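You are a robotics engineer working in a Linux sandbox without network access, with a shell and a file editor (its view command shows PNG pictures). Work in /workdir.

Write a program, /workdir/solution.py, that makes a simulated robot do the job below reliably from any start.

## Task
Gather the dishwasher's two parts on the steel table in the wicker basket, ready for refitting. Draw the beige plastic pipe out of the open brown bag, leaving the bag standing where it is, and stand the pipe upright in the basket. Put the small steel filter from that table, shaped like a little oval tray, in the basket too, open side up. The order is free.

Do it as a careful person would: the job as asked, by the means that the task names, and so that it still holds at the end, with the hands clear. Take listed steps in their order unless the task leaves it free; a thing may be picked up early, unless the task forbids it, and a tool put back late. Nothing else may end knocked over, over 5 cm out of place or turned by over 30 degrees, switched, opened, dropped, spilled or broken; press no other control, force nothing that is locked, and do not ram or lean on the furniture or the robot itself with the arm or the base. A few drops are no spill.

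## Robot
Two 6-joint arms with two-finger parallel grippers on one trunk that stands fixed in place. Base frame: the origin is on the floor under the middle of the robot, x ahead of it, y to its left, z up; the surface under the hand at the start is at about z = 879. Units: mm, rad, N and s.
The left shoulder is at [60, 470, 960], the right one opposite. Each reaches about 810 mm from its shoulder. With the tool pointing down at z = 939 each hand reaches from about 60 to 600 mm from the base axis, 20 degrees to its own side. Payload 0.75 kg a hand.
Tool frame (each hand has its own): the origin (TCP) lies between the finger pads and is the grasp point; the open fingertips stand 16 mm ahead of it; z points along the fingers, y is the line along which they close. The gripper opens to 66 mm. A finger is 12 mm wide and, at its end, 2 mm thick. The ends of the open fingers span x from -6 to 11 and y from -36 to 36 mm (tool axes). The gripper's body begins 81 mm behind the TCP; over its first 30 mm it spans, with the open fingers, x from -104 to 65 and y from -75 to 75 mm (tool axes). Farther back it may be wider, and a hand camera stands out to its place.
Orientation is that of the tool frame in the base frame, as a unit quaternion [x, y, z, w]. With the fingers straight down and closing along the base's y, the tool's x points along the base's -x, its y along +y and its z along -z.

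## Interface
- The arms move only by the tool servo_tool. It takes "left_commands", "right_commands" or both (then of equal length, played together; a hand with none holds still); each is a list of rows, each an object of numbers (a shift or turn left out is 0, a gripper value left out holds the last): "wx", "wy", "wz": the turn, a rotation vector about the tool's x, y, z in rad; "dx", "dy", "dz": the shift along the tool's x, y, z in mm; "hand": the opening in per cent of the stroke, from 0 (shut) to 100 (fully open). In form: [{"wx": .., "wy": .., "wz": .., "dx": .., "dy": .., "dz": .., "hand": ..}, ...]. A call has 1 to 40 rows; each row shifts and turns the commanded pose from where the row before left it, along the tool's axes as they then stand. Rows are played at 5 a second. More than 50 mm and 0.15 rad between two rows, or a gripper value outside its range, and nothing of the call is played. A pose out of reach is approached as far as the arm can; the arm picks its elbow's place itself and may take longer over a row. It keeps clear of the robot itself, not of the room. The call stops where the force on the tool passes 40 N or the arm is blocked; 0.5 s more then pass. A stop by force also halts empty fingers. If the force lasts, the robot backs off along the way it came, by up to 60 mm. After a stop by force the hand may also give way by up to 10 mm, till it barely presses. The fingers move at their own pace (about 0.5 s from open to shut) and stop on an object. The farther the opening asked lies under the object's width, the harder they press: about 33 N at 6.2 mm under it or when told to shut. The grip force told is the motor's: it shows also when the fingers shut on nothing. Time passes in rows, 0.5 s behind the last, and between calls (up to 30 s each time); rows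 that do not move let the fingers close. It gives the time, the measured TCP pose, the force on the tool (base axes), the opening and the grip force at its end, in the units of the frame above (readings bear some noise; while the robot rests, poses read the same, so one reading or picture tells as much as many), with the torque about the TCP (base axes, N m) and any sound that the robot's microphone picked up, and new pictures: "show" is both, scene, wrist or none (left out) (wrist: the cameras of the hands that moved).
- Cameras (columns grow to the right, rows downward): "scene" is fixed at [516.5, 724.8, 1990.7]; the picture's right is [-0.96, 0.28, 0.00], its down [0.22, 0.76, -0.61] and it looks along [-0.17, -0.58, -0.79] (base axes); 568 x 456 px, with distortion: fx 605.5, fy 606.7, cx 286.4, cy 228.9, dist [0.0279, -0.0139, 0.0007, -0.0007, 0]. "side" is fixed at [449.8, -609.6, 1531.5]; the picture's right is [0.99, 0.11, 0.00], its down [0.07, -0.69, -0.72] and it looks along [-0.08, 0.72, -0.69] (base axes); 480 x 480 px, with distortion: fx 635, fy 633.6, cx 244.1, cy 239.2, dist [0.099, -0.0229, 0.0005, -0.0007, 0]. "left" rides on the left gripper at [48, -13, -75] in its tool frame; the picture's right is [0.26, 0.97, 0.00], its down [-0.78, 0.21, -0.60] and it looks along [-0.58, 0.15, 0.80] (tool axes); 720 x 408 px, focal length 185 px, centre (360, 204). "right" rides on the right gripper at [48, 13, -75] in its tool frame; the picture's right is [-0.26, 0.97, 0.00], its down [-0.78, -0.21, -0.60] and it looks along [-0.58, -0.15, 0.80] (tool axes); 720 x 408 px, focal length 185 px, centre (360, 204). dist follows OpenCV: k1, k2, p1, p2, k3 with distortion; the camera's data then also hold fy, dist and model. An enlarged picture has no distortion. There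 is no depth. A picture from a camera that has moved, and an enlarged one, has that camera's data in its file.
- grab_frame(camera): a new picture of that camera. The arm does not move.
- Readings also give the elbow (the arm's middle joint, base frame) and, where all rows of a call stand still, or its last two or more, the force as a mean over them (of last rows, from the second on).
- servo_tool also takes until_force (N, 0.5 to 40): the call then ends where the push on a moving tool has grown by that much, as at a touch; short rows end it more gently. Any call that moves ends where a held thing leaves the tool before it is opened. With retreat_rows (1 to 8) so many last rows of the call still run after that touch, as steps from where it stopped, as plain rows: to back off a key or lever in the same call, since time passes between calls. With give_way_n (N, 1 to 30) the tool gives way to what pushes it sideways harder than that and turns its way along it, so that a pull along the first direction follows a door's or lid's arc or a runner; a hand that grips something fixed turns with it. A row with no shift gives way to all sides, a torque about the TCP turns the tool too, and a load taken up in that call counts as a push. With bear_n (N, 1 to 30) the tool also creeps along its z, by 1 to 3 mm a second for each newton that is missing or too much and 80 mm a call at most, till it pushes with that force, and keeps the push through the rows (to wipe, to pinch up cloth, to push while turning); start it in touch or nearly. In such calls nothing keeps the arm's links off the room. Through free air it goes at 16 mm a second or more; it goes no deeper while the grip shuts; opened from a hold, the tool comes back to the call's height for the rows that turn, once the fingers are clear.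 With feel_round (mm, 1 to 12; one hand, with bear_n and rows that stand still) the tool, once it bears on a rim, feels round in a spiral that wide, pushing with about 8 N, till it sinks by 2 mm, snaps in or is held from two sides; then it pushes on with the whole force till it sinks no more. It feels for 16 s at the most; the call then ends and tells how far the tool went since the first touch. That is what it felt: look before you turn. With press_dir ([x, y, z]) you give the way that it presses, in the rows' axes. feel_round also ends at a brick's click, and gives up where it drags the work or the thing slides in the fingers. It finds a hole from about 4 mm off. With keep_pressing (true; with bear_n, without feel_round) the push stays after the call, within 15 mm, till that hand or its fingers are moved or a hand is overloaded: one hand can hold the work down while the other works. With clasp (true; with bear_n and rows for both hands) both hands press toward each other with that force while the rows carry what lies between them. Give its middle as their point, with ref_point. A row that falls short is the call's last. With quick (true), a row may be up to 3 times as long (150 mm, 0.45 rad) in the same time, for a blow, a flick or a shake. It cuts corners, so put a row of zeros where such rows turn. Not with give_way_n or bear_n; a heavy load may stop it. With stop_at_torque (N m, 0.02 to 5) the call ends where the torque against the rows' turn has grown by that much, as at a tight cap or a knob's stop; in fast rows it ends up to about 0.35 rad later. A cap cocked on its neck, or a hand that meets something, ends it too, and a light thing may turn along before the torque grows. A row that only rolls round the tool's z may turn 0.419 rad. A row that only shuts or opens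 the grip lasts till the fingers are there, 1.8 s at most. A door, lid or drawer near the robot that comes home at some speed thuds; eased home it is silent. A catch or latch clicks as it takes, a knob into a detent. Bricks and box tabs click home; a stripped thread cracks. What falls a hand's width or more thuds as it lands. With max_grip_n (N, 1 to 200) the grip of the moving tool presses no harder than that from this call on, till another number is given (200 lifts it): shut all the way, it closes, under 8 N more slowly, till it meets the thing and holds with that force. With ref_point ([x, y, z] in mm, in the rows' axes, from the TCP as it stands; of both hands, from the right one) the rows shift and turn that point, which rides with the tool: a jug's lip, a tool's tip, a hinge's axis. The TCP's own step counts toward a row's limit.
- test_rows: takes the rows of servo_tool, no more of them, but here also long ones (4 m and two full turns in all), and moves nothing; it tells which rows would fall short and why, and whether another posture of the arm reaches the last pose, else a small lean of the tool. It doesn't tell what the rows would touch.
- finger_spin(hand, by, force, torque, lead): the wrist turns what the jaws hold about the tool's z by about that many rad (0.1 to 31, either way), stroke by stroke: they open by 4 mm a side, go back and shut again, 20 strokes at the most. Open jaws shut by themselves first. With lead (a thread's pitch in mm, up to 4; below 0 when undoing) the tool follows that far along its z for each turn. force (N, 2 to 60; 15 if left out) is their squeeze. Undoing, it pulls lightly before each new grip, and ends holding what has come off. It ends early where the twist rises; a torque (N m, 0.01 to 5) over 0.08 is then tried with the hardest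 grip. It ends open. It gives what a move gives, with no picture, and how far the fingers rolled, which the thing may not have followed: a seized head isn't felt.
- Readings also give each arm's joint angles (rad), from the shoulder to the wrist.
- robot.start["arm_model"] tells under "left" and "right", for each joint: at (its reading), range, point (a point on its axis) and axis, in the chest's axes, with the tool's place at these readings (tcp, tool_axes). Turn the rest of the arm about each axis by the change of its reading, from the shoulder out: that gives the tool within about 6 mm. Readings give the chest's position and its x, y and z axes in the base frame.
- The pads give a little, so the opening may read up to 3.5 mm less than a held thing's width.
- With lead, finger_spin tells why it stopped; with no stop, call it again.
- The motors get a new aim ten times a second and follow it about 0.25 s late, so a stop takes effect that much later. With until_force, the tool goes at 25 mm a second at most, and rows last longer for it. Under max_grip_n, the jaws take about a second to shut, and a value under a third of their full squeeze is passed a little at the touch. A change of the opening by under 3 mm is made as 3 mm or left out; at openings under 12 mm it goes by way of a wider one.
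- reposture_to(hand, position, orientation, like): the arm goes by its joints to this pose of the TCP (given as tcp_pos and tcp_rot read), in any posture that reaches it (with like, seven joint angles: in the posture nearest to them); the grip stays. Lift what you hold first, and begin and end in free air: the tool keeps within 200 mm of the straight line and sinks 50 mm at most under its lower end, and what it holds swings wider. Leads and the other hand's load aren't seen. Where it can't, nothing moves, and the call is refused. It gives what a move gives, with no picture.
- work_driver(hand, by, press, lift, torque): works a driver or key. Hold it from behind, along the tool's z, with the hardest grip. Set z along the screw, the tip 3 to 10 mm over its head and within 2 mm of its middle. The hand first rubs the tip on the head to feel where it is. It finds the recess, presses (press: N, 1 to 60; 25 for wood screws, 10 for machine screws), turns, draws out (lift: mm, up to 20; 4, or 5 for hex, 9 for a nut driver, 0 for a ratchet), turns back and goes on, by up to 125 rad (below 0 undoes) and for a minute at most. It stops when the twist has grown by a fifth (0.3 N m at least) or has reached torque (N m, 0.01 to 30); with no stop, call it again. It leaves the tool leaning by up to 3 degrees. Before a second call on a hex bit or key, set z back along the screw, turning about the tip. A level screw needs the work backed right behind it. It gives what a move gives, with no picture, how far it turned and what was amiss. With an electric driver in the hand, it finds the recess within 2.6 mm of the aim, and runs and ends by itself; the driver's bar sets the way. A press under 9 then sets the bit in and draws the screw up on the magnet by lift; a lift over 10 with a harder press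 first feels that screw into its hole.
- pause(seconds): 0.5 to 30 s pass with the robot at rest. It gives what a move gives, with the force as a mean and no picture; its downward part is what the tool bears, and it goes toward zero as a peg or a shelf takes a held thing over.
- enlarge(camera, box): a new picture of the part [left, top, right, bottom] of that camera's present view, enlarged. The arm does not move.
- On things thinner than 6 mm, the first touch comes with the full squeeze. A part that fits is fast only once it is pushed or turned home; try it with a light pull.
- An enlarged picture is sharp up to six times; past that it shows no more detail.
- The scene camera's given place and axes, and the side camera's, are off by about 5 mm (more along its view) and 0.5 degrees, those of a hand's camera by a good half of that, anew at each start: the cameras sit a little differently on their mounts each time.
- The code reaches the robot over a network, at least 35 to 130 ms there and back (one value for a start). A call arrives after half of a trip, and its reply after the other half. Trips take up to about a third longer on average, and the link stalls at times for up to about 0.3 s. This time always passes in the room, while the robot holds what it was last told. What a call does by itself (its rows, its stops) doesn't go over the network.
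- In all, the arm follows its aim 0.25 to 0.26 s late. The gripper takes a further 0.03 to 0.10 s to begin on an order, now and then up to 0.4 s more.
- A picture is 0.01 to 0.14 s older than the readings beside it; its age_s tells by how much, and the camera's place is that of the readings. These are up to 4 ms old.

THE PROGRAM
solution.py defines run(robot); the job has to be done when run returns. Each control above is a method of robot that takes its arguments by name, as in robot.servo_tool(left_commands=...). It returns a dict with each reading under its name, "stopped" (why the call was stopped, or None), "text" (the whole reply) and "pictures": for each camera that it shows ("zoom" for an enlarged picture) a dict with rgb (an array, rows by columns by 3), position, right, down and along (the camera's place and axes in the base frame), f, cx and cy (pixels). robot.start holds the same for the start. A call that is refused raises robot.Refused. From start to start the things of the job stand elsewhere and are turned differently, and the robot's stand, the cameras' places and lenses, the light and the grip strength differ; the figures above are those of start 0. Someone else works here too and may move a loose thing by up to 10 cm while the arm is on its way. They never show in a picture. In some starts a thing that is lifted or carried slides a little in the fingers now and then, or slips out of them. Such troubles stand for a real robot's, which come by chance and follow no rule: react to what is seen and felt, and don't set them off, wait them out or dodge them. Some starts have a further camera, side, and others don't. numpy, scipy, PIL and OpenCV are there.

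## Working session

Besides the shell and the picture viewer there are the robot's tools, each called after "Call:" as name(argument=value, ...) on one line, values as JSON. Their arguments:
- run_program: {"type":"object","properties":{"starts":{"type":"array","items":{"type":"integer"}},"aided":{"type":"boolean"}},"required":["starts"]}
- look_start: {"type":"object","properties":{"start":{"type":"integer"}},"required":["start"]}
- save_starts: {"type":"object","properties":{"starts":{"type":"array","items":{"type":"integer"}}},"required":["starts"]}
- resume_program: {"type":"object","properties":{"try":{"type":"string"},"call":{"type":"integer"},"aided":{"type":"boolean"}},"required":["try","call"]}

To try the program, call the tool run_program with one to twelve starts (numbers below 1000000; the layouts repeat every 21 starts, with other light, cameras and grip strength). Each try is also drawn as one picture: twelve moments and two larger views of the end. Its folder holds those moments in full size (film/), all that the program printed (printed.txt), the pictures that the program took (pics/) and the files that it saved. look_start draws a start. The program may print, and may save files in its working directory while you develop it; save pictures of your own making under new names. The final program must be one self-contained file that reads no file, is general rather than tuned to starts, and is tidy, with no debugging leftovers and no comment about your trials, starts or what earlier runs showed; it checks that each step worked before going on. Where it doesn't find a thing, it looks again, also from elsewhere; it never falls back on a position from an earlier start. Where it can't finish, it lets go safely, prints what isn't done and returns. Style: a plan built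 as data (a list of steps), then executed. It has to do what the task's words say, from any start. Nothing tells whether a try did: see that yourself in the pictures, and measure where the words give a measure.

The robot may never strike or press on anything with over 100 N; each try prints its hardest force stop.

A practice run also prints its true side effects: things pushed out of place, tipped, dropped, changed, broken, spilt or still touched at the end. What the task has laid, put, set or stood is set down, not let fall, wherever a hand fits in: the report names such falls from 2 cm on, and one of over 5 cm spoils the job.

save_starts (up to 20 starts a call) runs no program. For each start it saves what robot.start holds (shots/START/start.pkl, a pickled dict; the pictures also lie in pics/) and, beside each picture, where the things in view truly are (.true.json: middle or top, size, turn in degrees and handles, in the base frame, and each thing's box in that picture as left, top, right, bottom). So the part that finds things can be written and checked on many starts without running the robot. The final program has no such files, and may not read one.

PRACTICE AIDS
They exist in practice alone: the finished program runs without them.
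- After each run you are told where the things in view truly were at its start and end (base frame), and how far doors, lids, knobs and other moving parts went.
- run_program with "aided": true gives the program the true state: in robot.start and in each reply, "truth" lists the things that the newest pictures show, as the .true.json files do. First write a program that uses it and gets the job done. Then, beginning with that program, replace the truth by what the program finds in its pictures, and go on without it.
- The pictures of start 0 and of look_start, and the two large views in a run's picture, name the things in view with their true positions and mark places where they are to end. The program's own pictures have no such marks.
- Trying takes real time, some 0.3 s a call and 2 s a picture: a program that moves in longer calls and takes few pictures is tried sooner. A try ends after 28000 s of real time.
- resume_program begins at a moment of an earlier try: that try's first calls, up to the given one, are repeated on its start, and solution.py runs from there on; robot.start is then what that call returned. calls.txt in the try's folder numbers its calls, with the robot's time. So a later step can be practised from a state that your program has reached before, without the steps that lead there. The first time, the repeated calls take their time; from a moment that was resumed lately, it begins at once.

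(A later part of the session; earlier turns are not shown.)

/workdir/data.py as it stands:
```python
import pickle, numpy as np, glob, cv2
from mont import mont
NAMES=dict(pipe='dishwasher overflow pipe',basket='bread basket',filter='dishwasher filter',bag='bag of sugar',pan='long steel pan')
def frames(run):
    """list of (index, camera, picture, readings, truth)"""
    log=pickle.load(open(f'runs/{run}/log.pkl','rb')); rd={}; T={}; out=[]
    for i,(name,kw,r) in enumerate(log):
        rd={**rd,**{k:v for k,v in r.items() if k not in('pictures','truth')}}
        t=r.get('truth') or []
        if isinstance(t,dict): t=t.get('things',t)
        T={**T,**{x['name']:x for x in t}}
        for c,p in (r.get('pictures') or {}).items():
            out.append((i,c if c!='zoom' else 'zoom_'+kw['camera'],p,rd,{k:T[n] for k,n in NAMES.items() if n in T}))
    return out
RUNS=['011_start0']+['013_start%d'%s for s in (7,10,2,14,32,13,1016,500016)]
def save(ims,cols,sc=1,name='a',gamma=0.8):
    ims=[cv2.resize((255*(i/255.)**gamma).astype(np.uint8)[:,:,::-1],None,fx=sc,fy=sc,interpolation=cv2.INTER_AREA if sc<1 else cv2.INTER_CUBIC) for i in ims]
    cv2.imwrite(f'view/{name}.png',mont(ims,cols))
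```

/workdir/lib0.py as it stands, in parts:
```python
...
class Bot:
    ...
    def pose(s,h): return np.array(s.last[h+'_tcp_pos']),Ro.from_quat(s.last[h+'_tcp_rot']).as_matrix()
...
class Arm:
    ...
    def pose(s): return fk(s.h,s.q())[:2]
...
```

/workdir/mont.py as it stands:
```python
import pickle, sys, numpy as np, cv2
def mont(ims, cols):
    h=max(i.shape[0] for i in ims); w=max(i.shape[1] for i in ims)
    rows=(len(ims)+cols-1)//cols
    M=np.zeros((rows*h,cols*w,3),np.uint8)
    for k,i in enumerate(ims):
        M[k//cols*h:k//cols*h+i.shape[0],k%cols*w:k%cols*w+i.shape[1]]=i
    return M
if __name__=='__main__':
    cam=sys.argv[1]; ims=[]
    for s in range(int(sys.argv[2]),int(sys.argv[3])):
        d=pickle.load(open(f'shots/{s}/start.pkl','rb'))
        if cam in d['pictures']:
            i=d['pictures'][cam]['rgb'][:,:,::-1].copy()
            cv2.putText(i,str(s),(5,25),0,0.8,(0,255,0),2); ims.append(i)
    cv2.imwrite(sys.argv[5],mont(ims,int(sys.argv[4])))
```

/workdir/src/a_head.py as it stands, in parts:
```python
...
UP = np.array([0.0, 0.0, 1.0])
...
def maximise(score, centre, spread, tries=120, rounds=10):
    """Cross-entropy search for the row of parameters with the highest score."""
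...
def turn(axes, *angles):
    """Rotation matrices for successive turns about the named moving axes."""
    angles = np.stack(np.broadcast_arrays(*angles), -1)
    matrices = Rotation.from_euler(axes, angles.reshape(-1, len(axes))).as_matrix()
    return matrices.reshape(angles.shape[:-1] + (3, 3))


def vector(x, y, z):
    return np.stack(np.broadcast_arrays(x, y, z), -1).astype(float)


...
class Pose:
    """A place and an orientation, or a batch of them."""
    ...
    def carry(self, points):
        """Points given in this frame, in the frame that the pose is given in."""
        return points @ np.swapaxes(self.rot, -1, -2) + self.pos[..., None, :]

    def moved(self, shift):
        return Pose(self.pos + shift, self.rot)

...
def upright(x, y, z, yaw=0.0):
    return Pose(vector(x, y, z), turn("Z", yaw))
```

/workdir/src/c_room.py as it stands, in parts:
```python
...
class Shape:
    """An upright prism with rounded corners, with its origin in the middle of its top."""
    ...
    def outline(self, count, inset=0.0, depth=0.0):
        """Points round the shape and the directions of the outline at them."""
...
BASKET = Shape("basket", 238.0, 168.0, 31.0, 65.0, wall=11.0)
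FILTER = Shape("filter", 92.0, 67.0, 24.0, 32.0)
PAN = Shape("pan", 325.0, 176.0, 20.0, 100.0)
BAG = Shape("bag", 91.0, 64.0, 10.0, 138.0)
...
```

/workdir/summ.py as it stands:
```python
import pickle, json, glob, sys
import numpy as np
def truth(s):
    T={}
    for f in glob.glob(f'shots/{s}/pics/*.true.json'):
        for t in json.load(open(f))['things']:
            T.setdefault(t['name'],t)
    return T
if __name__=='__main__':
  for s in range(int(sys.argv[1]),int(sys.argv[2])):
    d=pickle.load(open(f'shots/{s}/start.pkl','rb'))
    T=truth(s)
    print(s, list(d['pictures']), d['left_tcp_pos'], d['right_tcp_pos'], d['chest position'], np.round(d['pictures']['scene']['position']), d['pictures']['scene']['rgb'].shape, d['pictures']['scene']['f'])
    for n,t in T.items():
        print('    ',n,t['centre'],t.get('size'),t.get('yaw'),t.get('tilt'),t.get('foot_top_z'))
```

View /workdir/view/a.png

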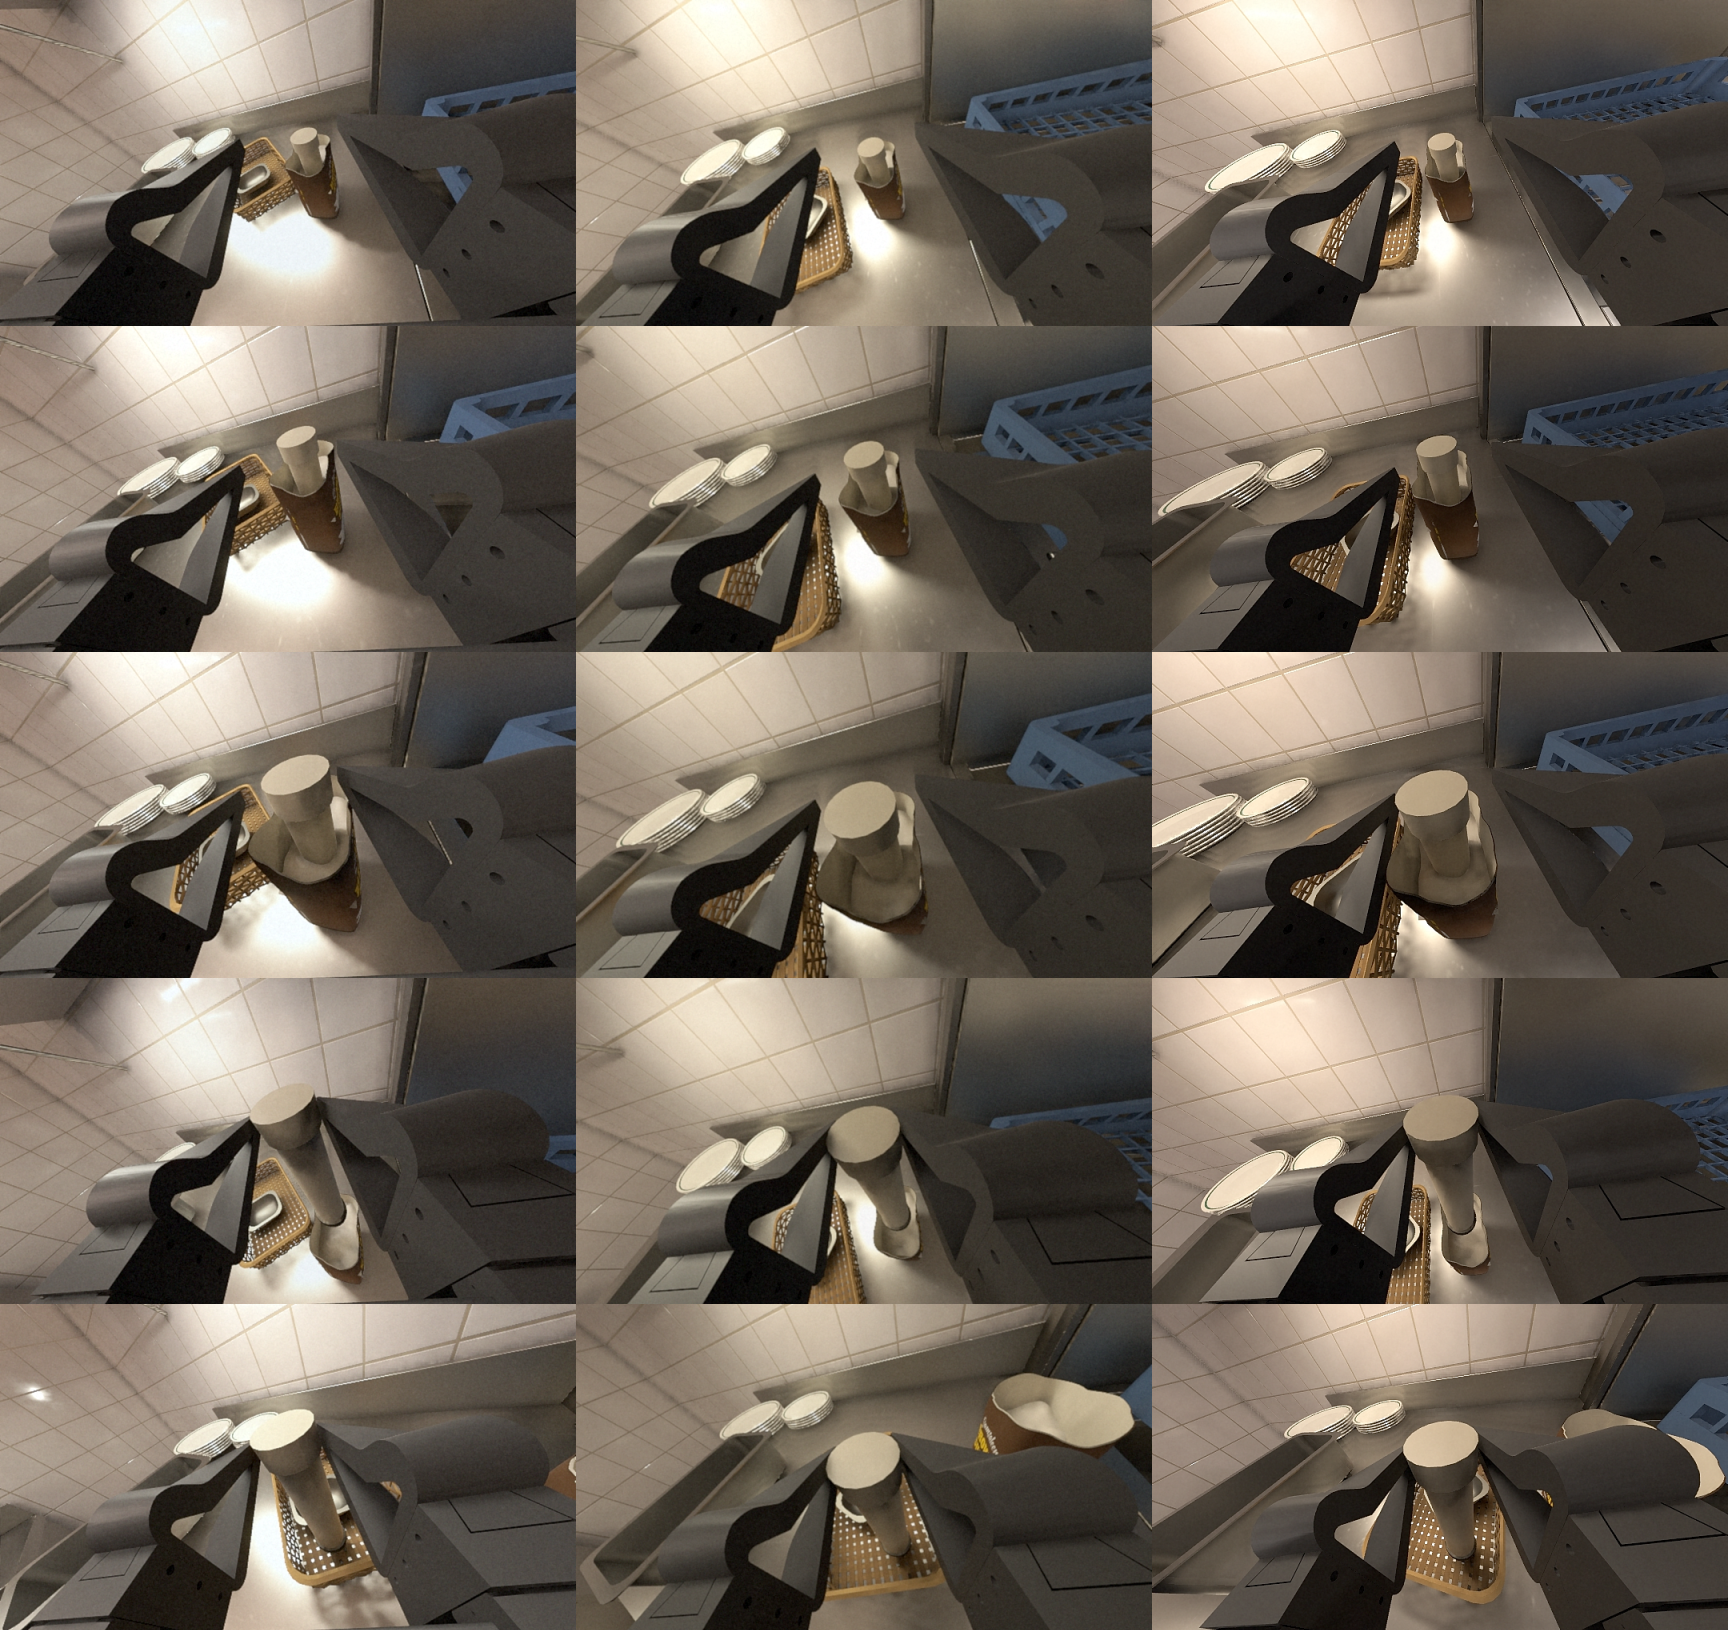

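```bash
cd /workdir && cat > chan.py <<'EOF'
from data import *
import sys
ims=[]
for r,c,k in (('013_start14','scene',1),('013_start32','scene',1),('013_start10','right',8),('013_start2','left',5)):
    p=[p for i,cc,p,*_ in frames(r) if cc==c][k]; rgb=p['rgb'].astype(np.float32)
    st=[p for i,cc,p,*_ in frames(r) if cc==c][0]['rgb'].astype(np.float32)
    l=np.log(st+4); ok=(st.max(2)<240)&(st.min(2)>30); grey=np.median((l[...,0]-l[...,2])[ok]); 
    l=np.log(rgb+4); ok=(rgb.max(2)<240)&(rgb.min(2)>30); print(grey,np.median((l[...,0]-l[...,2])[ok]))
    warm=cv2.GaussianBlur(l[...,0]-l[...,2]-grey,(0,0),0.8)
    glow=np.log(np.maximum(rgb[...,0]-np.exp(grey)*rgb[...,2],0)+25)
    f=lambda a:cv2.cvtColor(np.clip(a*255,0,255).astype(np.uint8),cv2.COLOR_GRAY2RGB)
    ims+=[p['rgb'],f(warm*0.8+0.2),f((glow-3.2)/2)]
save(ims,3,0.8,gamma=1)
EOF
python3 chan.py
```

```text
0.15123105 0.12899208
0.3285041 0.34484053
0.25259066 0.21996403
0.31365752 0.34527016
```

View /workdir/view/a.png

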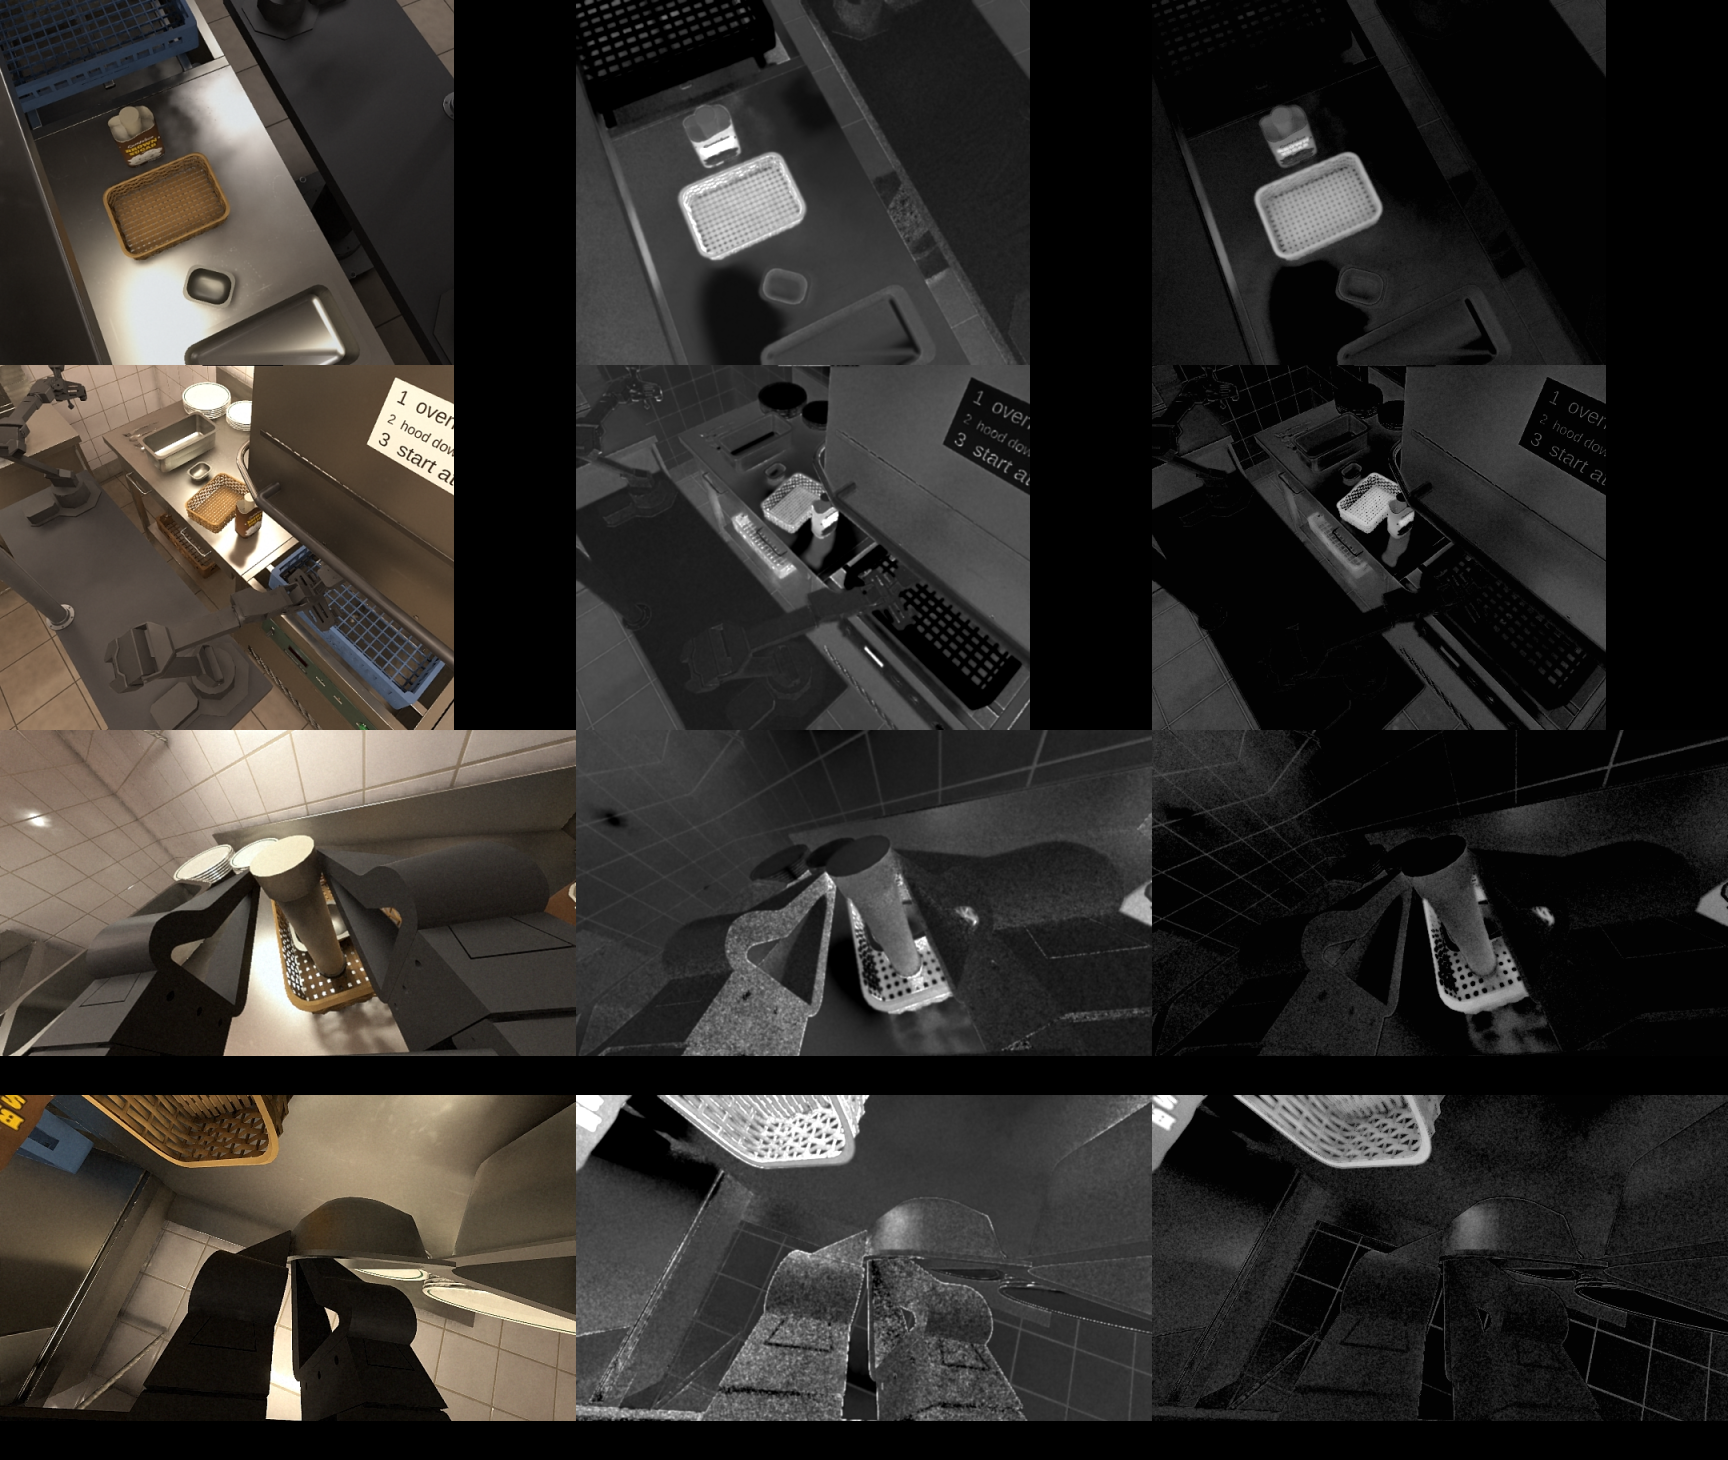

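```bash
cd /workdir && cat > src/f_vis.py <<'EOF'
# ---------------------------------------------------------------- reading a picture

def grey_balance(picture):
    """Log of red over blue for the grey things that fill most of a picture."""
    rgb = picture["rgb"].astype(np.float32)
    usable = (rgb.max(2) < 240) & (rgb.min(2) > 25)
    return float(np.median(np.log((rgb[..., 0] + 4) / (rgb[..., 2] + 4))[usable]))


class View:
    """One picture, read at points of the room. Hidden points read as NaN."""

    def __init__(self, picture, grey):
        self.picture, self.cache = picture, {}
        left, _, right = np.linalg.svd(np.c_[picture["right"], picture["down"], picture["along"]])
        self.camera = Pose(np.array(picture["position"], float), left @ right)
        red, green, blue = np.moveaxis(picture["rgb"].astype(np.float32), -1, 0)
        warmth = cv2.GaussianBlur(np.log((red + 4) / (blue + 4)), (0, 0), 0.8) - grey
        self.hidden = np.zeros(red.shape, np.uint8)
        self.channels = {"light": np.log((red + green + blue) / 3 + 12),
                         "glow": np.log(np.maximum(red - np.exp(grey, dtype=np.float32) * blue, 0) + 25),
                         "warm": np.clip((warmth - 0.2) / 0.3, 0, 1),
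                         "tinted": np.clip((np.abs(warmth) - 0.25) / 0.2, 0, 1)}

    def project(self, points):
        """Column and row of each point, counted from the middle of the first pixel."""
        lens = self.picture
        local = ((points - self.camera.pos) @ self.camera.rot).astype(np.float32)
        depth = np.maximum(local[..., 2], 1.0)
        x, y = local[..., 0] / depth, local[..., 1] / depth
        if "dist" in lens:
            square = np.minimum(x * x + y * y, 1.0)
            stretch = 1 + square * (float(lens["dist"][0]) + square * float(lens["dist"][1]))
            x, y = x * stretch, y * stretch
        return (x * float(lens["f"]) + float(lens["cx"] - 0.5),
                y * float(lens.get("fy", lens["f"])) + float(lens["cy"] - 0.5))

    def scale(self, point):
        """Pixels to the millimetre at a point."""
        return self.picture["f"] / max((point - self.camera.pos) @ self.camera.rot[:, 2], 40.0)

    def hide(self, points, margin=3.0):
        """Leave out what lies behind the convex hull of these points."""
        spread = points[:, None] + margin * np.vstack([np.eye(3), -np.eye(3)])
        pixels = np.clip(np.stack(self.project(spread.reshape(-1, 3)), -1), -2e4, 2e4)
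        cv2.fillConvexPoly(self.hidden, cv2.convexHull(pixels.astype(np.int32)), 1)
        self.cache.clear()
        return self

    def layer(self, channel, blur, slope):
        """A blurred channel, or its gradient scaled so that every clear edge counts about 1."""
        blur = 1.4 ** max(0, round(np.log(blur) / np.log(1.4)))
        if (channel, blur, slope) not in self.cache:
            layer = cv2.GaussianBlur(self.channels[channel], (0, 0), 0.8 * blur)
            if slope:
                layer = 2.5 * blur * np.dstack(np.gradient(layer)[::-1])
                steep = np.linalg.norm(layer, axis=2)
                layer /= (0.5 * steep + 0.7 * np.sqrt(cv2.GaussianBlur(steep**2, (0, 0), 2.5 * blur)) + 0.05)[..., None]
            layer[self.hidden > 0] = np.nan
            self.cache[channel, blur, slope] = layer.astype(np.float32)
        return self.cache[channel, blur, slope]

    def read(self, channel, blur, columns, rows, slope=False):
        return cv2.remap(self.layer(channel, blur, slope), columns, rows, cv2.INTER_LINEAR, borderValue=(np.nan,) * 4)

    def patch(self, points, channel, blur):
        return self.read(channel, blur, *self.project(points))

    def edge(self, curve, blur, **channels):
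        """How well a curve lies on an edge in the best of the channels.

        A channel's value tells where it is higher: 1 left of the curve, -1 right of it, 0 either side.
        """
        columns, rows = self.project(curve)
        run_x, run_y = np.gradient(columns, axis=-1), np.gradient(rows, axis=-1)
        length, matches = np.hypot(run_x, run_y) + 1e-6, []
        for channel, side in channels.items():
            slope_x, slope_y = np.moveaxis(self.read(channel, blur, columns, rows, slope=True), -1, 0)
            across, along = slope_x * run_y - slope_y * run_x, np.abs(slope_x * run_x + slope_y * run_y)
            matches.append(np.maximum((side * across if side else np.abs(across)) - 0.7 * along, -0.3 * length))
        return np.max(matches, axis=0) / length


# ---------------------------------------------------------------- what the things look like
# A look lists weighted cues for a batch of poses. A perfect match of all of them adds up to about 1.

def ring(shape, count, inset=0.0, depth=0.0):
    return shape.outline(count, inset, depth)[0]


FLANGE = replace(FILTER, length=101.0, width=76.0, corner=20.5)
FILTER_LINES = ring(FILTER, 28, 1.3), ring(FLANGE, 28), ring(FILTER, 10, 8.0)
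BASKET_LINES = ring(BASKET, 48), ring(BASKET, 48, 8.0), ring(BASKET, 24, 4.0), ring(BASKET, 10, 30.0, 55.0)
PAN_LINES = ring(PAN, 48, 13.0), ring(PAN, 48), ring(PAN, 12, 6.0)


def filter_look(view, pose, blur):
    """A light flange round darker walls, all grey."""
    inner, outer, inside = map(pose.carry, FILTER_LINES)
    return [(0.6, view.edge(inner, blur, light=-1)), (0.4, view.edge(outer, blur, light=0, glow=-1)),
            (-0.6, view.patch(inside, "tinted", blur))]


def pan_look(view, pose, blur):
    inner, outer, flange = map(pose.carry, PAN_LINES)
    return [(0.6, view.edge(inner, blur, light=-1)), (0.4, view.edge(outer, blur, light=0)),
            (-0.6, view.patch(flange, "tinted", blur))]


def basket_look(view, pose, blur):
    """A glowing band of a rim round a warm floor."""
    outer, inner, rim, floor = map(pose.carry, BASKET_LINES)
    return [(0.55, view.edge(outer, blur, glow=1)), (0.25, view.edge(inner, blur, glow=-1, light=-1)),
            (0.15, view.patch(rim, "warm", blur)), (0.1, view.patch(floor, "warm", blur))]


def flanks(view, pose, radius, depths):
    """The two lines that bound a round part of the pipe as the camera sees it."""
    axis, to_eye = pose.rot[:, None, :, 2], view.camera.pos - pose.pos[:, None]
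    right = np.cross(axis, to_eye)
    away = np.linalg.norm(right, axis=-1, keepdims=True) + 1e-6
    right, toward = right / away, np.cross(right / away, axis)
    share = np.minimum(radius / away, 0.95)
    line = pose.pos[:, None] - axis * np.array(depths, float)[:, None] + radius * share * toward
    side = radius * np.sqrt(1 - share**2) * right
    return line[:, ::-1] + side, line - side


def arc(view, pose, radius, depth, first, last, count=10):
    """Part of a circle round the pipe; angles count from the side that faces the camera."""
    axis = pose.rot[:, None, :, 2]
    right = np.cross(axis, view.camera.pos - pose.pos[:, None])
    right /= np.linalg.norm(right, axis=-1, keepdims=True) + 1e-6
    angle = np.linspace(first, last, count)[:, None]
    return pose.pos[:, None] - depth * axis + radius * (np.cos(angle) * np.cross(right, axis) + np.sin(angle) * right)


def cap_look(view, pose, blur):
    """The pipe's cap: a light disc over a shaded side."""
    return [(0.4, view.edge(arc(view, pose, 20, 0, -1.3, 1.3), blur, light=1)),
            (0.4, view.edge(arc(view, pose, 20, 0, 1.6, 4.7), blur, light=0)),
            *((0.1, view.edge(line, blur, light=0)) for line in flanks(view, pose, 20, [3, 8, 13, 18])),
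            (-0.5, view.patch(arc(view, pose, 10, 0, 0, 5, 5), "tinted", blur))]


BAG_LINES = np.vstack([ring(BAG, 14, 1.0, depth) for depth in (25.0, 50.0, 75.0)]), ring(BAG, 10, 14.0)


def bag_look(view, pose, blur):
    """Brown sides under a pale mouth."""
    sides, mouth = map(pose.carry, BAG_LINES)
    outward = (sides - pose.pos[:, None]) * [1, 1, 0]
    normal = pose.carry(np.tile(np.cross(BAG.outline(14)[1], UP), (3, 1))) - pose.pos[:, None]
    to_eye = view.camera.pos - sides
    facing = np.maximum((normal * to_eye).sum(-1) / np.linalg.norm(to_eye, axis=-1), 0)
    across = np.cross(UP, view.camera.pos - pose.pos)[:, None]
    across /= np.linalg.norm(across, axis=-1, keepdims=True)
    pick = (outward[:, :14] * across).sum(-1)
    rise = UP * np.linspace(-100, 10, 8)[:, None]
    right, left = (np.take_along_axis(sides, index[:, None, None], 1) for index in (pick.argmax(1), pick.argmin(1)))
    return [(0.6, view.patch(sides, "warm", blur) * facing / facing.mean(-1, keepdims=True)),
            (0.2, view.edge(right + rise, blur, warm=1)), (0.2, view.edge(left + rise[::-1], blur, warm=1)),
            (-0.5, view.patch(mouth, "warm", blur))]


def bagged_pipe_look(view, pose, blur):
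    return ([(0.6 * weight, cue) for weight, cue in bag_look(view, pose, blur)] +
            [(0.4 * weight, cue) for weight, cue in cap_look(view, pose.moved(37 * UP), blur)])


# ---------------------------------------------------------------- finding things

@dataclass
class Sighting:
    pose: Pose
    score: float
    share: float

    @property
    def match(self):
        """The score of that share of the thing which is in view."""
        return self.score / max(self.share, 0.15)


def rate(view, look, poses, blur):
    return sum(weight * np.nan_to_num(cue).mean(-1) for weight, cue in look(view, poses, blur))


def nudged(pose, rows):
    """The pose shifted and turned about its origin by rows of x, y, z and a rotation vector."""
    return Pose(pose.pos + rows[..., :3], Rotation.from_rotvec(rows[..., 3:]).as_matrix() @ pose.rot)


def fit(view, look, guess, spread, blurs, tries=96, rounds=6):
    """The best match near a guess, sharpening through the blurs, which are given in mm."""
    spread, row = np.array(spread, float), np.zeros(6)
    for stage, blur in enumerate(np.array(blurs) * view.scale(guess.pos)):
        def score(rows):
            return rate(view, look, nudged(guess, rows), blur) - 0.004 * np.square(rows / (spread + 1e-9)).sum(-1)
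        row = maximise(score, row, spread * 0.55**stage, tries, rounds)[0]
    cues = look(view, nudged(guess, row[None]), blur)
    return Sighting(nudged(guess, row), sum(weight * np.nan_to_num(cue).mean() for weight, cue in cues),
                    np.average([np.isfinite(cue).mean() for _, cue in cues], weights=[max(cue[0], 0) for cue in cues]))


def scan(view, look, xs, ys, z, step, yaws, keep=5):
    """The most promising upright poses on a grid, well apart."""
    x, y = np.mgrid[xs[0]:xs[1] + 1:step, ys[0]:ys[1] + 1:step].reshape(2, -1)
    blur = 0.55 * step * view.scale(vector(x.mean(), y.mean(), z))
    scores = np.array([rate(view, look, Pose(vector(x, y, z), turn("Z", yaw)[None]), blur)
                       for yaw in np.arange(yaws) * np.pi / yaws])
    best, found = scores.max(0), []
    for _ in range(keep):
        index = best.argmax()
        found.append(upright(x[index], y[index], z, scores[:, index].argmax() * np.pi / yaws))
        best[np.hypot(x - x[index], y - y[index]) < 3 * step] = -np.inf
    return found


def search(view, look, xs, ys, z, step, yaws):
    spread = [0.6 * step, 0.6 * step, 0, 0, 0, 2.0 / yaws]
    return sorted((fit(view, look, guess, spread, [0.4 * step, 0.15 * step], 48, 4)
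                   for guess in scan(view, look, xs, ys, z, step, yaws)), key=lambda seen: -seen.score)
EOF
cat > t_vis.py <<'EOF'
import time,sys,pickle,glob
exec(''.join(open(f'src/{n}.py').read() for n in ('a_head','b_kin','c_room','d_plan','f_vis')))
from summ import truth
from data import *
np.set_printoptions(precision=2,suppress=True,linewidth=200)
def tp(t): return upright(*t['centre'][:2],t['foot_top_z'][1],np.radians(t['yaw']))
SHOTS=sorted(int(f.split('/')[1]) for f in glob.glob('shots/*'))
_W={}
def world(s):
    s%=21
    if s not in _W:
        T={}
        for k in SHOTS:
            if k%21==s: T={**truth(k),**T}
        _W[s]={k:tp(T[n]) for k,n in NAMES.items() if n in T}
    return _W[s]
def err(a,b): return np.r_[a.pos-b.pos,np.degrees((a.yaw-b.yaw+np.pi/2)%np.pi-np.pi/2)]
def draw(view,lines,im=None,k=1,col=(0,255,0)):
    if im is None:
        im=cv2.resize(view.picture['rgb'],None,fx=k,fy=k,interpolation=cv2.INTER_CUBIC)
    for L in lines:
        u,v=view.project(L.reshape(-1,3))
        for a,b in zip(u,v):
            if abs(a)<5000 and abs(b)<5000: cv2.circle(im,(int(((a+.5)*k-.5)*8),int(((b+.5)*k-.5)*8)),8,col,-1,cv2.LINE_AA,3)
    return im
def B(p): return Pose(p.pos[None],p.rot[None])
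if __name__=='__main__':
    cam=sys.argv[1]; what=sys.argv[2].split(',')
    for s in SHOTS[int(sys.argv[3]):int(sys.argv[4])]:
        d=pickle.load(open(f'shots/{s}/start.pkl','rb')); p=d['pictures'][cam]; v=View(p,grey_balance(p)); W=world(s); out='%6d'%s
        for n,look,z,step,yaws in (('basket',basket_look,944,12,18),('bag',bagged_pipe_look,1017,8,4),('filter',filter_look,911,6,8),('pan',pan_look,979,12,18)):
            if n not in what or n not in W: continue
            t=time.time(); R=search(v,look,(280,800),(-300,500),z,step,yaws); e=[np.linalg.norm(r.pose.pos-W[n].pos) for r in R]
            good=[r.score for r,x in zip(R,e) if x<35]+[0]; bad=[r.score for r,x in zip(R,e) if x>=35]+[0]
            out+=' | %s %s good %.2f bad %.2f %s %.1fs'%(n,'ok ' if e[0]<35 else 'XXX',good[0],bad[0],err(R[0].pose,W[n])[[0,1,3]].round().astype(int),time.time()-t)
        print(out,flush=True)
EOF
python3 t_vis.py scene basket,bag,filter 0 8
```

```text
     0 | basket ok  good 0.80 bad 0.43 [11 13  0] 0.6s | bag ok  good 0.72 bad 0.45 [ 10   7 -11] 0.4s | filter ok  good 0.72 bad 0.44 [10  9  1] 0.4s
     1 | basket ok  good 0.79 bad 0.39 [  1 -10   0] 0.5s | bag ok  good 0.66 bad 0.44 [  0 -17  48] 0.4s | filter ok  good 0.76 bad 0.34 [  0 -11   0] 0.4s
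     2 | basket ok  good 0.52 bad 0.43 [ 1  0 -1] 0.4s | filter ok  good 0.66 bad 0.44 [ 3 -4  0] 0.4s
     3 | basket ok  good 0.84 bad 0.48 [ 7 -3 -1] 0.5s | bag ok  good 0.60 bad 0.45 [ 9 -7  2] 0.4s | filter ok  good 0.74 bad 0.31 [ 8 -5  0] 0.4s
     4 | basket ok  good 0.60 bad 0.47 [  4 -12  -1] 0.5s | bag ok  good 0.53 bad 0.42 [  5 -25  -8] 0.4s | filter ok  good 0.78 bad 0.34 [  4 -11   0] 0.5s
     5 | basket ok  good 0.68 bad 0.40 [3 0 1] 0.4s | bag XXX good 0.50 bad 0.53 [ 58 182 -40] 0.4s | filter ok  good 0.62 bad 0.53 [ 2 -3 -1] 0.4s
     6 | basket ok  good 0.78 bad 0.47 [-5 -7  0] 0.5s | bag ok  good 0.65 bad 0.40 [ -3 -15  -2] 0.4s | filter ok  good 0.78 bad 0.36 [-2 -9  0] 0.4s
     7 | basket ok  good 0.75 bad 0.47 [6 3 0] 0.4s | filter ok  good 0.78 bad 0.39 [9 3 1] 0.4s
```

```bash
cd /workdir && sed -i "s/^    return _W\[s\]/        _W[s]['bag']=_W[s]['pipe'].moved(-37*UP)\n    return _W[s]/" t_vis.py && (python3 t_vis.py scene basket,bag,filter,pan 0 80 > /tmp/scene.txt & python3 t_vis.py side basket,bag,filter,pan 0 80 > /tmp/side.txt; wait); python3 - <<'EOF'
import re,numpy as np
for cam in ('scene','side'):
    L=open(f'/tmp/{cam}.txt').read().splitlines()
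    for n in ('basket','bag','filter','pan'):
        R=[(int(l.split()[0]),)+m.groups() for l in L for m in [re.search(n+r' (\S+)\s+good (\S+) bad (\S+)',l)] if m]
        g=np.array([float(r[2]) for r in R]); b=np.array([float(r[3]) for r in R])
        print(cam,n,'n',len(R),'good pct',np.percentile(g,[5,25,50,90]).round(2),'bad',np.percentile(b,[50,90,100]).round(2),'fail',[(r[0],r[2],r[3]) for r in R if r[1]!='ok'][:14],sum(r[1]!='ok' for r in R))
EOF
```

```text
scene basket n 80 good pct [0.52 0.73 0.8  0.87] bad [0.46 0.5  0.52] fail [] 0
scene bag n 80 good pct [0.48 0.64 0.69 0.76] bad [0.41 0.45 0.53] fail [(5, '0.50', '0.53'), (12, '0.40', '0.45'), (26, '0.00', '0.37'), (1000, '0.40', '0.43')] 4
scene filter n 80 good pct [0.47 0.7  0.74 0.79] bad [0.37 0.44 0.53] fail [(20, '0.00', '0.41'), (1016, '0.00', '0.34'), (500015, '0.00', '0.39'), (500018, '0.00', '0.43')] 4
scene pan n 76 good pct [0.   0.19 0.29 0.51] bad [0.24 0.33 0.45] fail [(0, '0.32', '0.34'), (1, '0.00', '0.24'), (3, '0.12', '0.17'), (4, '0.00', '0.11'), (10, '0.19', '0.24'), (14, '0.00', '0.32'), (15, '0.24', '0.25'), (17, '0.00', '0.26'), (19, '0.00', '0.21'), (24, '0.00', '0.14'), (38, '0.00', '0.25'), (1000, '0.00', '0.14'), (1002, '0.00', '0.13'), (1003, '0.33', '0.33')] 23
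side basket n 80 good pct [0.41 0.63 0.72 0.86] bad [0.43 0.48 0.56] fail [(500005, '0.29', '0.33')] 1
side bag n 80 good pct [0.36 0.63 0.68 0.76] bad [0.42 0.47 0.51] fail [(1, '0.38', '0.47'), (10, '0.00', '0.43'), (29, '0.00', '0.49'), (1003, '0.00', '0.43'), (1008, '0.00', '0.44'), (1019, '0.39', '0.45')] 6
side filter n 80 good pct [0.   0.61 0.7  0.77] bad [0.4  0.48 0.55] fail [(22, '0.00', '0.43'), (25, '0.00', '0.43'), (31, '0.00', '0.39'), (33, '0.00', '0.37'), (38, '0.00', '0.34'), (1009, '0.00', '0.36'), (1010, '0.00', '0.44'), (1012, '0.00', '0.38'), (500002, '0.00', '0.41'), (500005, '0.00', '0.33'), (500011, '0.00', '0.55'), (500014, '0.42', '0.43'), (500018, '0.00', '0.33')] 13
side pan n 76 good pct [0.   0.3  0.45 0.62] bad [0.29 0.41 0.45] fail [(0, '0.00', '0.20'), (12, '0.00', '0.14'), (13, '0.32', '0.34'), (22, '0.00', '0.31'), (39, '0.00', '0.14'), (1006, '0.00', '0.14'), (1012, '0.00', '0.24'), (1017, '0.00', '0.34'), (500006, '0.00', '0.23'), (500018, '0.00', '0.20')] 10<string>:496: RuntimeWarning: invalid value encountered in divide
<string>:496: RuntimeWarning: invalid value encountered in divide
```

```bash
cd /workdir && cat > t_show.py <<'EOF'
from t_vis import *
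ims=[]
for s in sys.argv[3:]:
    s=int(s); d=pickle.load(open(f'shots/{s}/start.pkl','rb')); p=d['pictures'][sys.argv[1]]; v=View(p,grey_balance(p)); W=world(s)
    n=sys.argv[2]; sh=dict(bag=BAG,filter=FILTER,pan=PAN,basket=BASKET)[n]
    k=3; im=draw(v,[W[n].carry(ring(sh,24))],k=k); u,w=v.project(W[n].pos-20*UP); r=int({'pan':230}.get(n,130)*v.scale(W[n].pos)*k)
    im=cv2.copyMakeBorder(im,900,900,900,900,0); im=cv2.resize(im[int(w*k)+900-r:int(w*k)+900+r,int(u*k)+900-r:int(u*k)+900+r],(380,380)); cv2.putText(im,str(s),(3,15),0,.6,(0,255,0),1); ims.append(im)
save(ims,4,name=n)
EOF
python3 t_show.py scene bag 5 12 26 1000;python3 t_show.py scene filter 20 1016 500015 500018; python3 t_show.py scene pan 2 7 9 13; python3 -c "
import cv2,numpy as np
cv2.imwrite('view/a.png',np.vstack([cv2.imread(f'view/{n}.png') for n in ('bag','filter','pan')]))"
```

```text
(no output)
```

View /workdir/view/a.png

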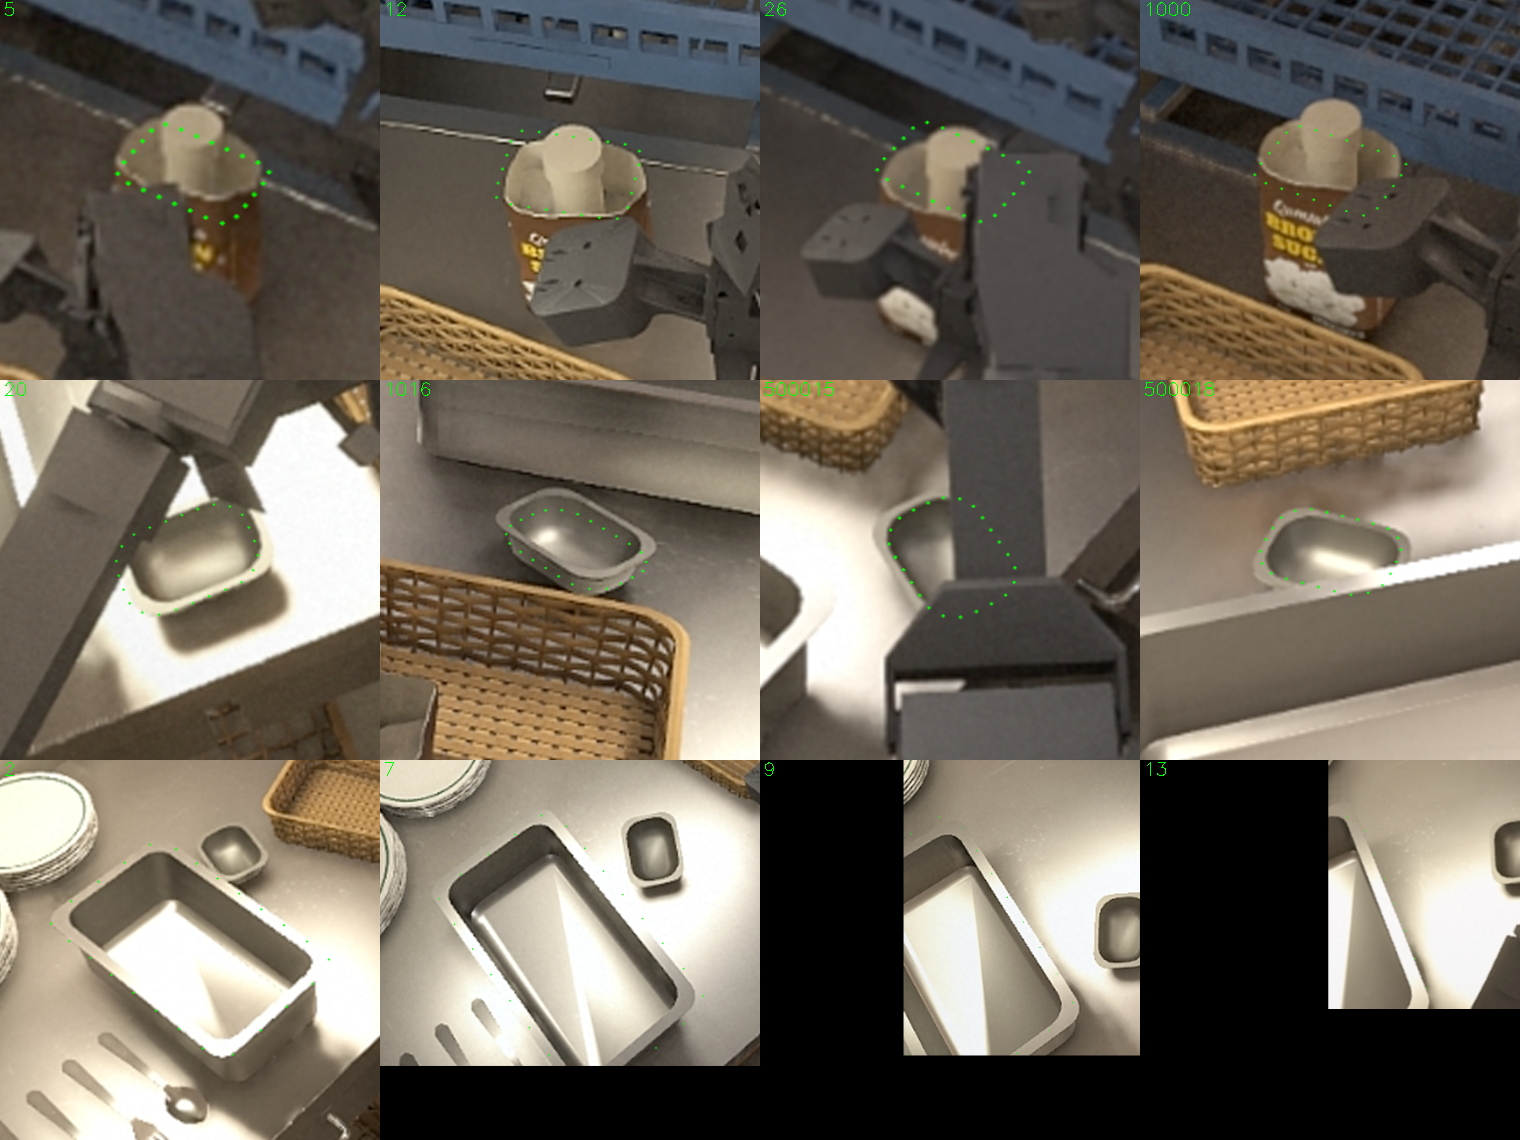

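```bash
cd /workdir && cat > t_dim.py <<'EOF'
from t_vis import *
from scipy.optimize import minimize
VS=[]
for s in SHOTS[:60]:
    d=pickle.load(open(f'shots/{s}/start.pkl','rb'))
    for c in ('scene','side'):
        p=d['pictures'][c]; v=View(p,grey_balance(p)); W=world(s)
        # correct the camera by the basket and filter
        f=fit(v,filter_look,W['filter'],[10,10,0,0,0,.03],[4,2,1]); b=fit(v,basket_look,W['basket'],[10,10,0,0,0,.03],[4,2,1])
        if f.score>.68 and b.score>.7: VS.append((v,W,f.pose,b.pose))
print(len(VS))
def dims(name,poses,x0,**ch):
    def sc(x):
        L=ring(Shape('',*x,1),64)
        return -np.mean([np.nan_to_num(v.edge(B(p).carry(L),1,**ch)).mean() for v,p in poses])
    best=min((minimize(sc,np.array(x0)+k*np.array([1,1,0]),method='Nelder-Mead',options=dict(xatol=.1,initial_simplex=np.array(x0)+k*np.array([1,1,0])+np.vstack([np.zeros(3),3*np.eye(3)]))) for k in (-6,0,6)),key=lambda r:r.fun)
    print(name,best.x,-best.fun); return best.x
F=[(v,f) for v,W,f,b in VS]; Bk=[(v,b) for v,W,f,b in VS]
dims('filter in',F,[89,64,23],light=-1); dims('filter out',F,[101,76,20],light=0,glow=-1)
dims('basket out',Bk,[238,168,31],glow=1); dims('basket in',Bk,[222,152,23],glow=-1,light=-1)
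P=[(v,W['pan'].moved(f.pos-W['filter'].pos)) for v,W,f,b in VS if 'pan' in W]
for it in range(3):
    i=dims('pan in',P,[295,146,22],light=-1); o=dims('pan out',P,[325,176,15],light=0)
    PAN_LINES=ring(Shape('',*i,1),48),ring(Shape('',*o,1),48),PAN_LINES[2]
    R=[fit(v,pan_look,p,[5,5,0,0,0,.01],[3,1]) for v,p in P]; P=[(v,r.pose) for (v,p),r in zip(P,R)]; print(np.percentile([r.match for r in R],[5,25,50,90]))
EOF
python3 t_dim.py
```

```text
70
filter in [88.54 63.56 24.47] 0.9388754963874817
filter out [100.68  75.73  21.27] 0.558781623840332
basket out [240.99 170.21  30.08] 0.8009327054023743
basket in [222.65 153.71  23.28] 0.6542486548423767
pan in [299.04 147.9   24.69] 0.43667852878570557
pan out [326.03 176.31  19.67] 0.2678352892398834
[0.45 0.55 0.61 0.73]
pan in [298.52 149.42  24.27] 0.4649655818939209
pan out [325.92 177.25  19.71] 0.2945883870124817
[0.45 0.55 0.61 0.73]
pan in [298.4  149.41  24.04] 0.46476832032203674
pan out [325.92 177.24  20.31] 0.29413339495658875
[0.45 0.55 0.61 0.73]
```

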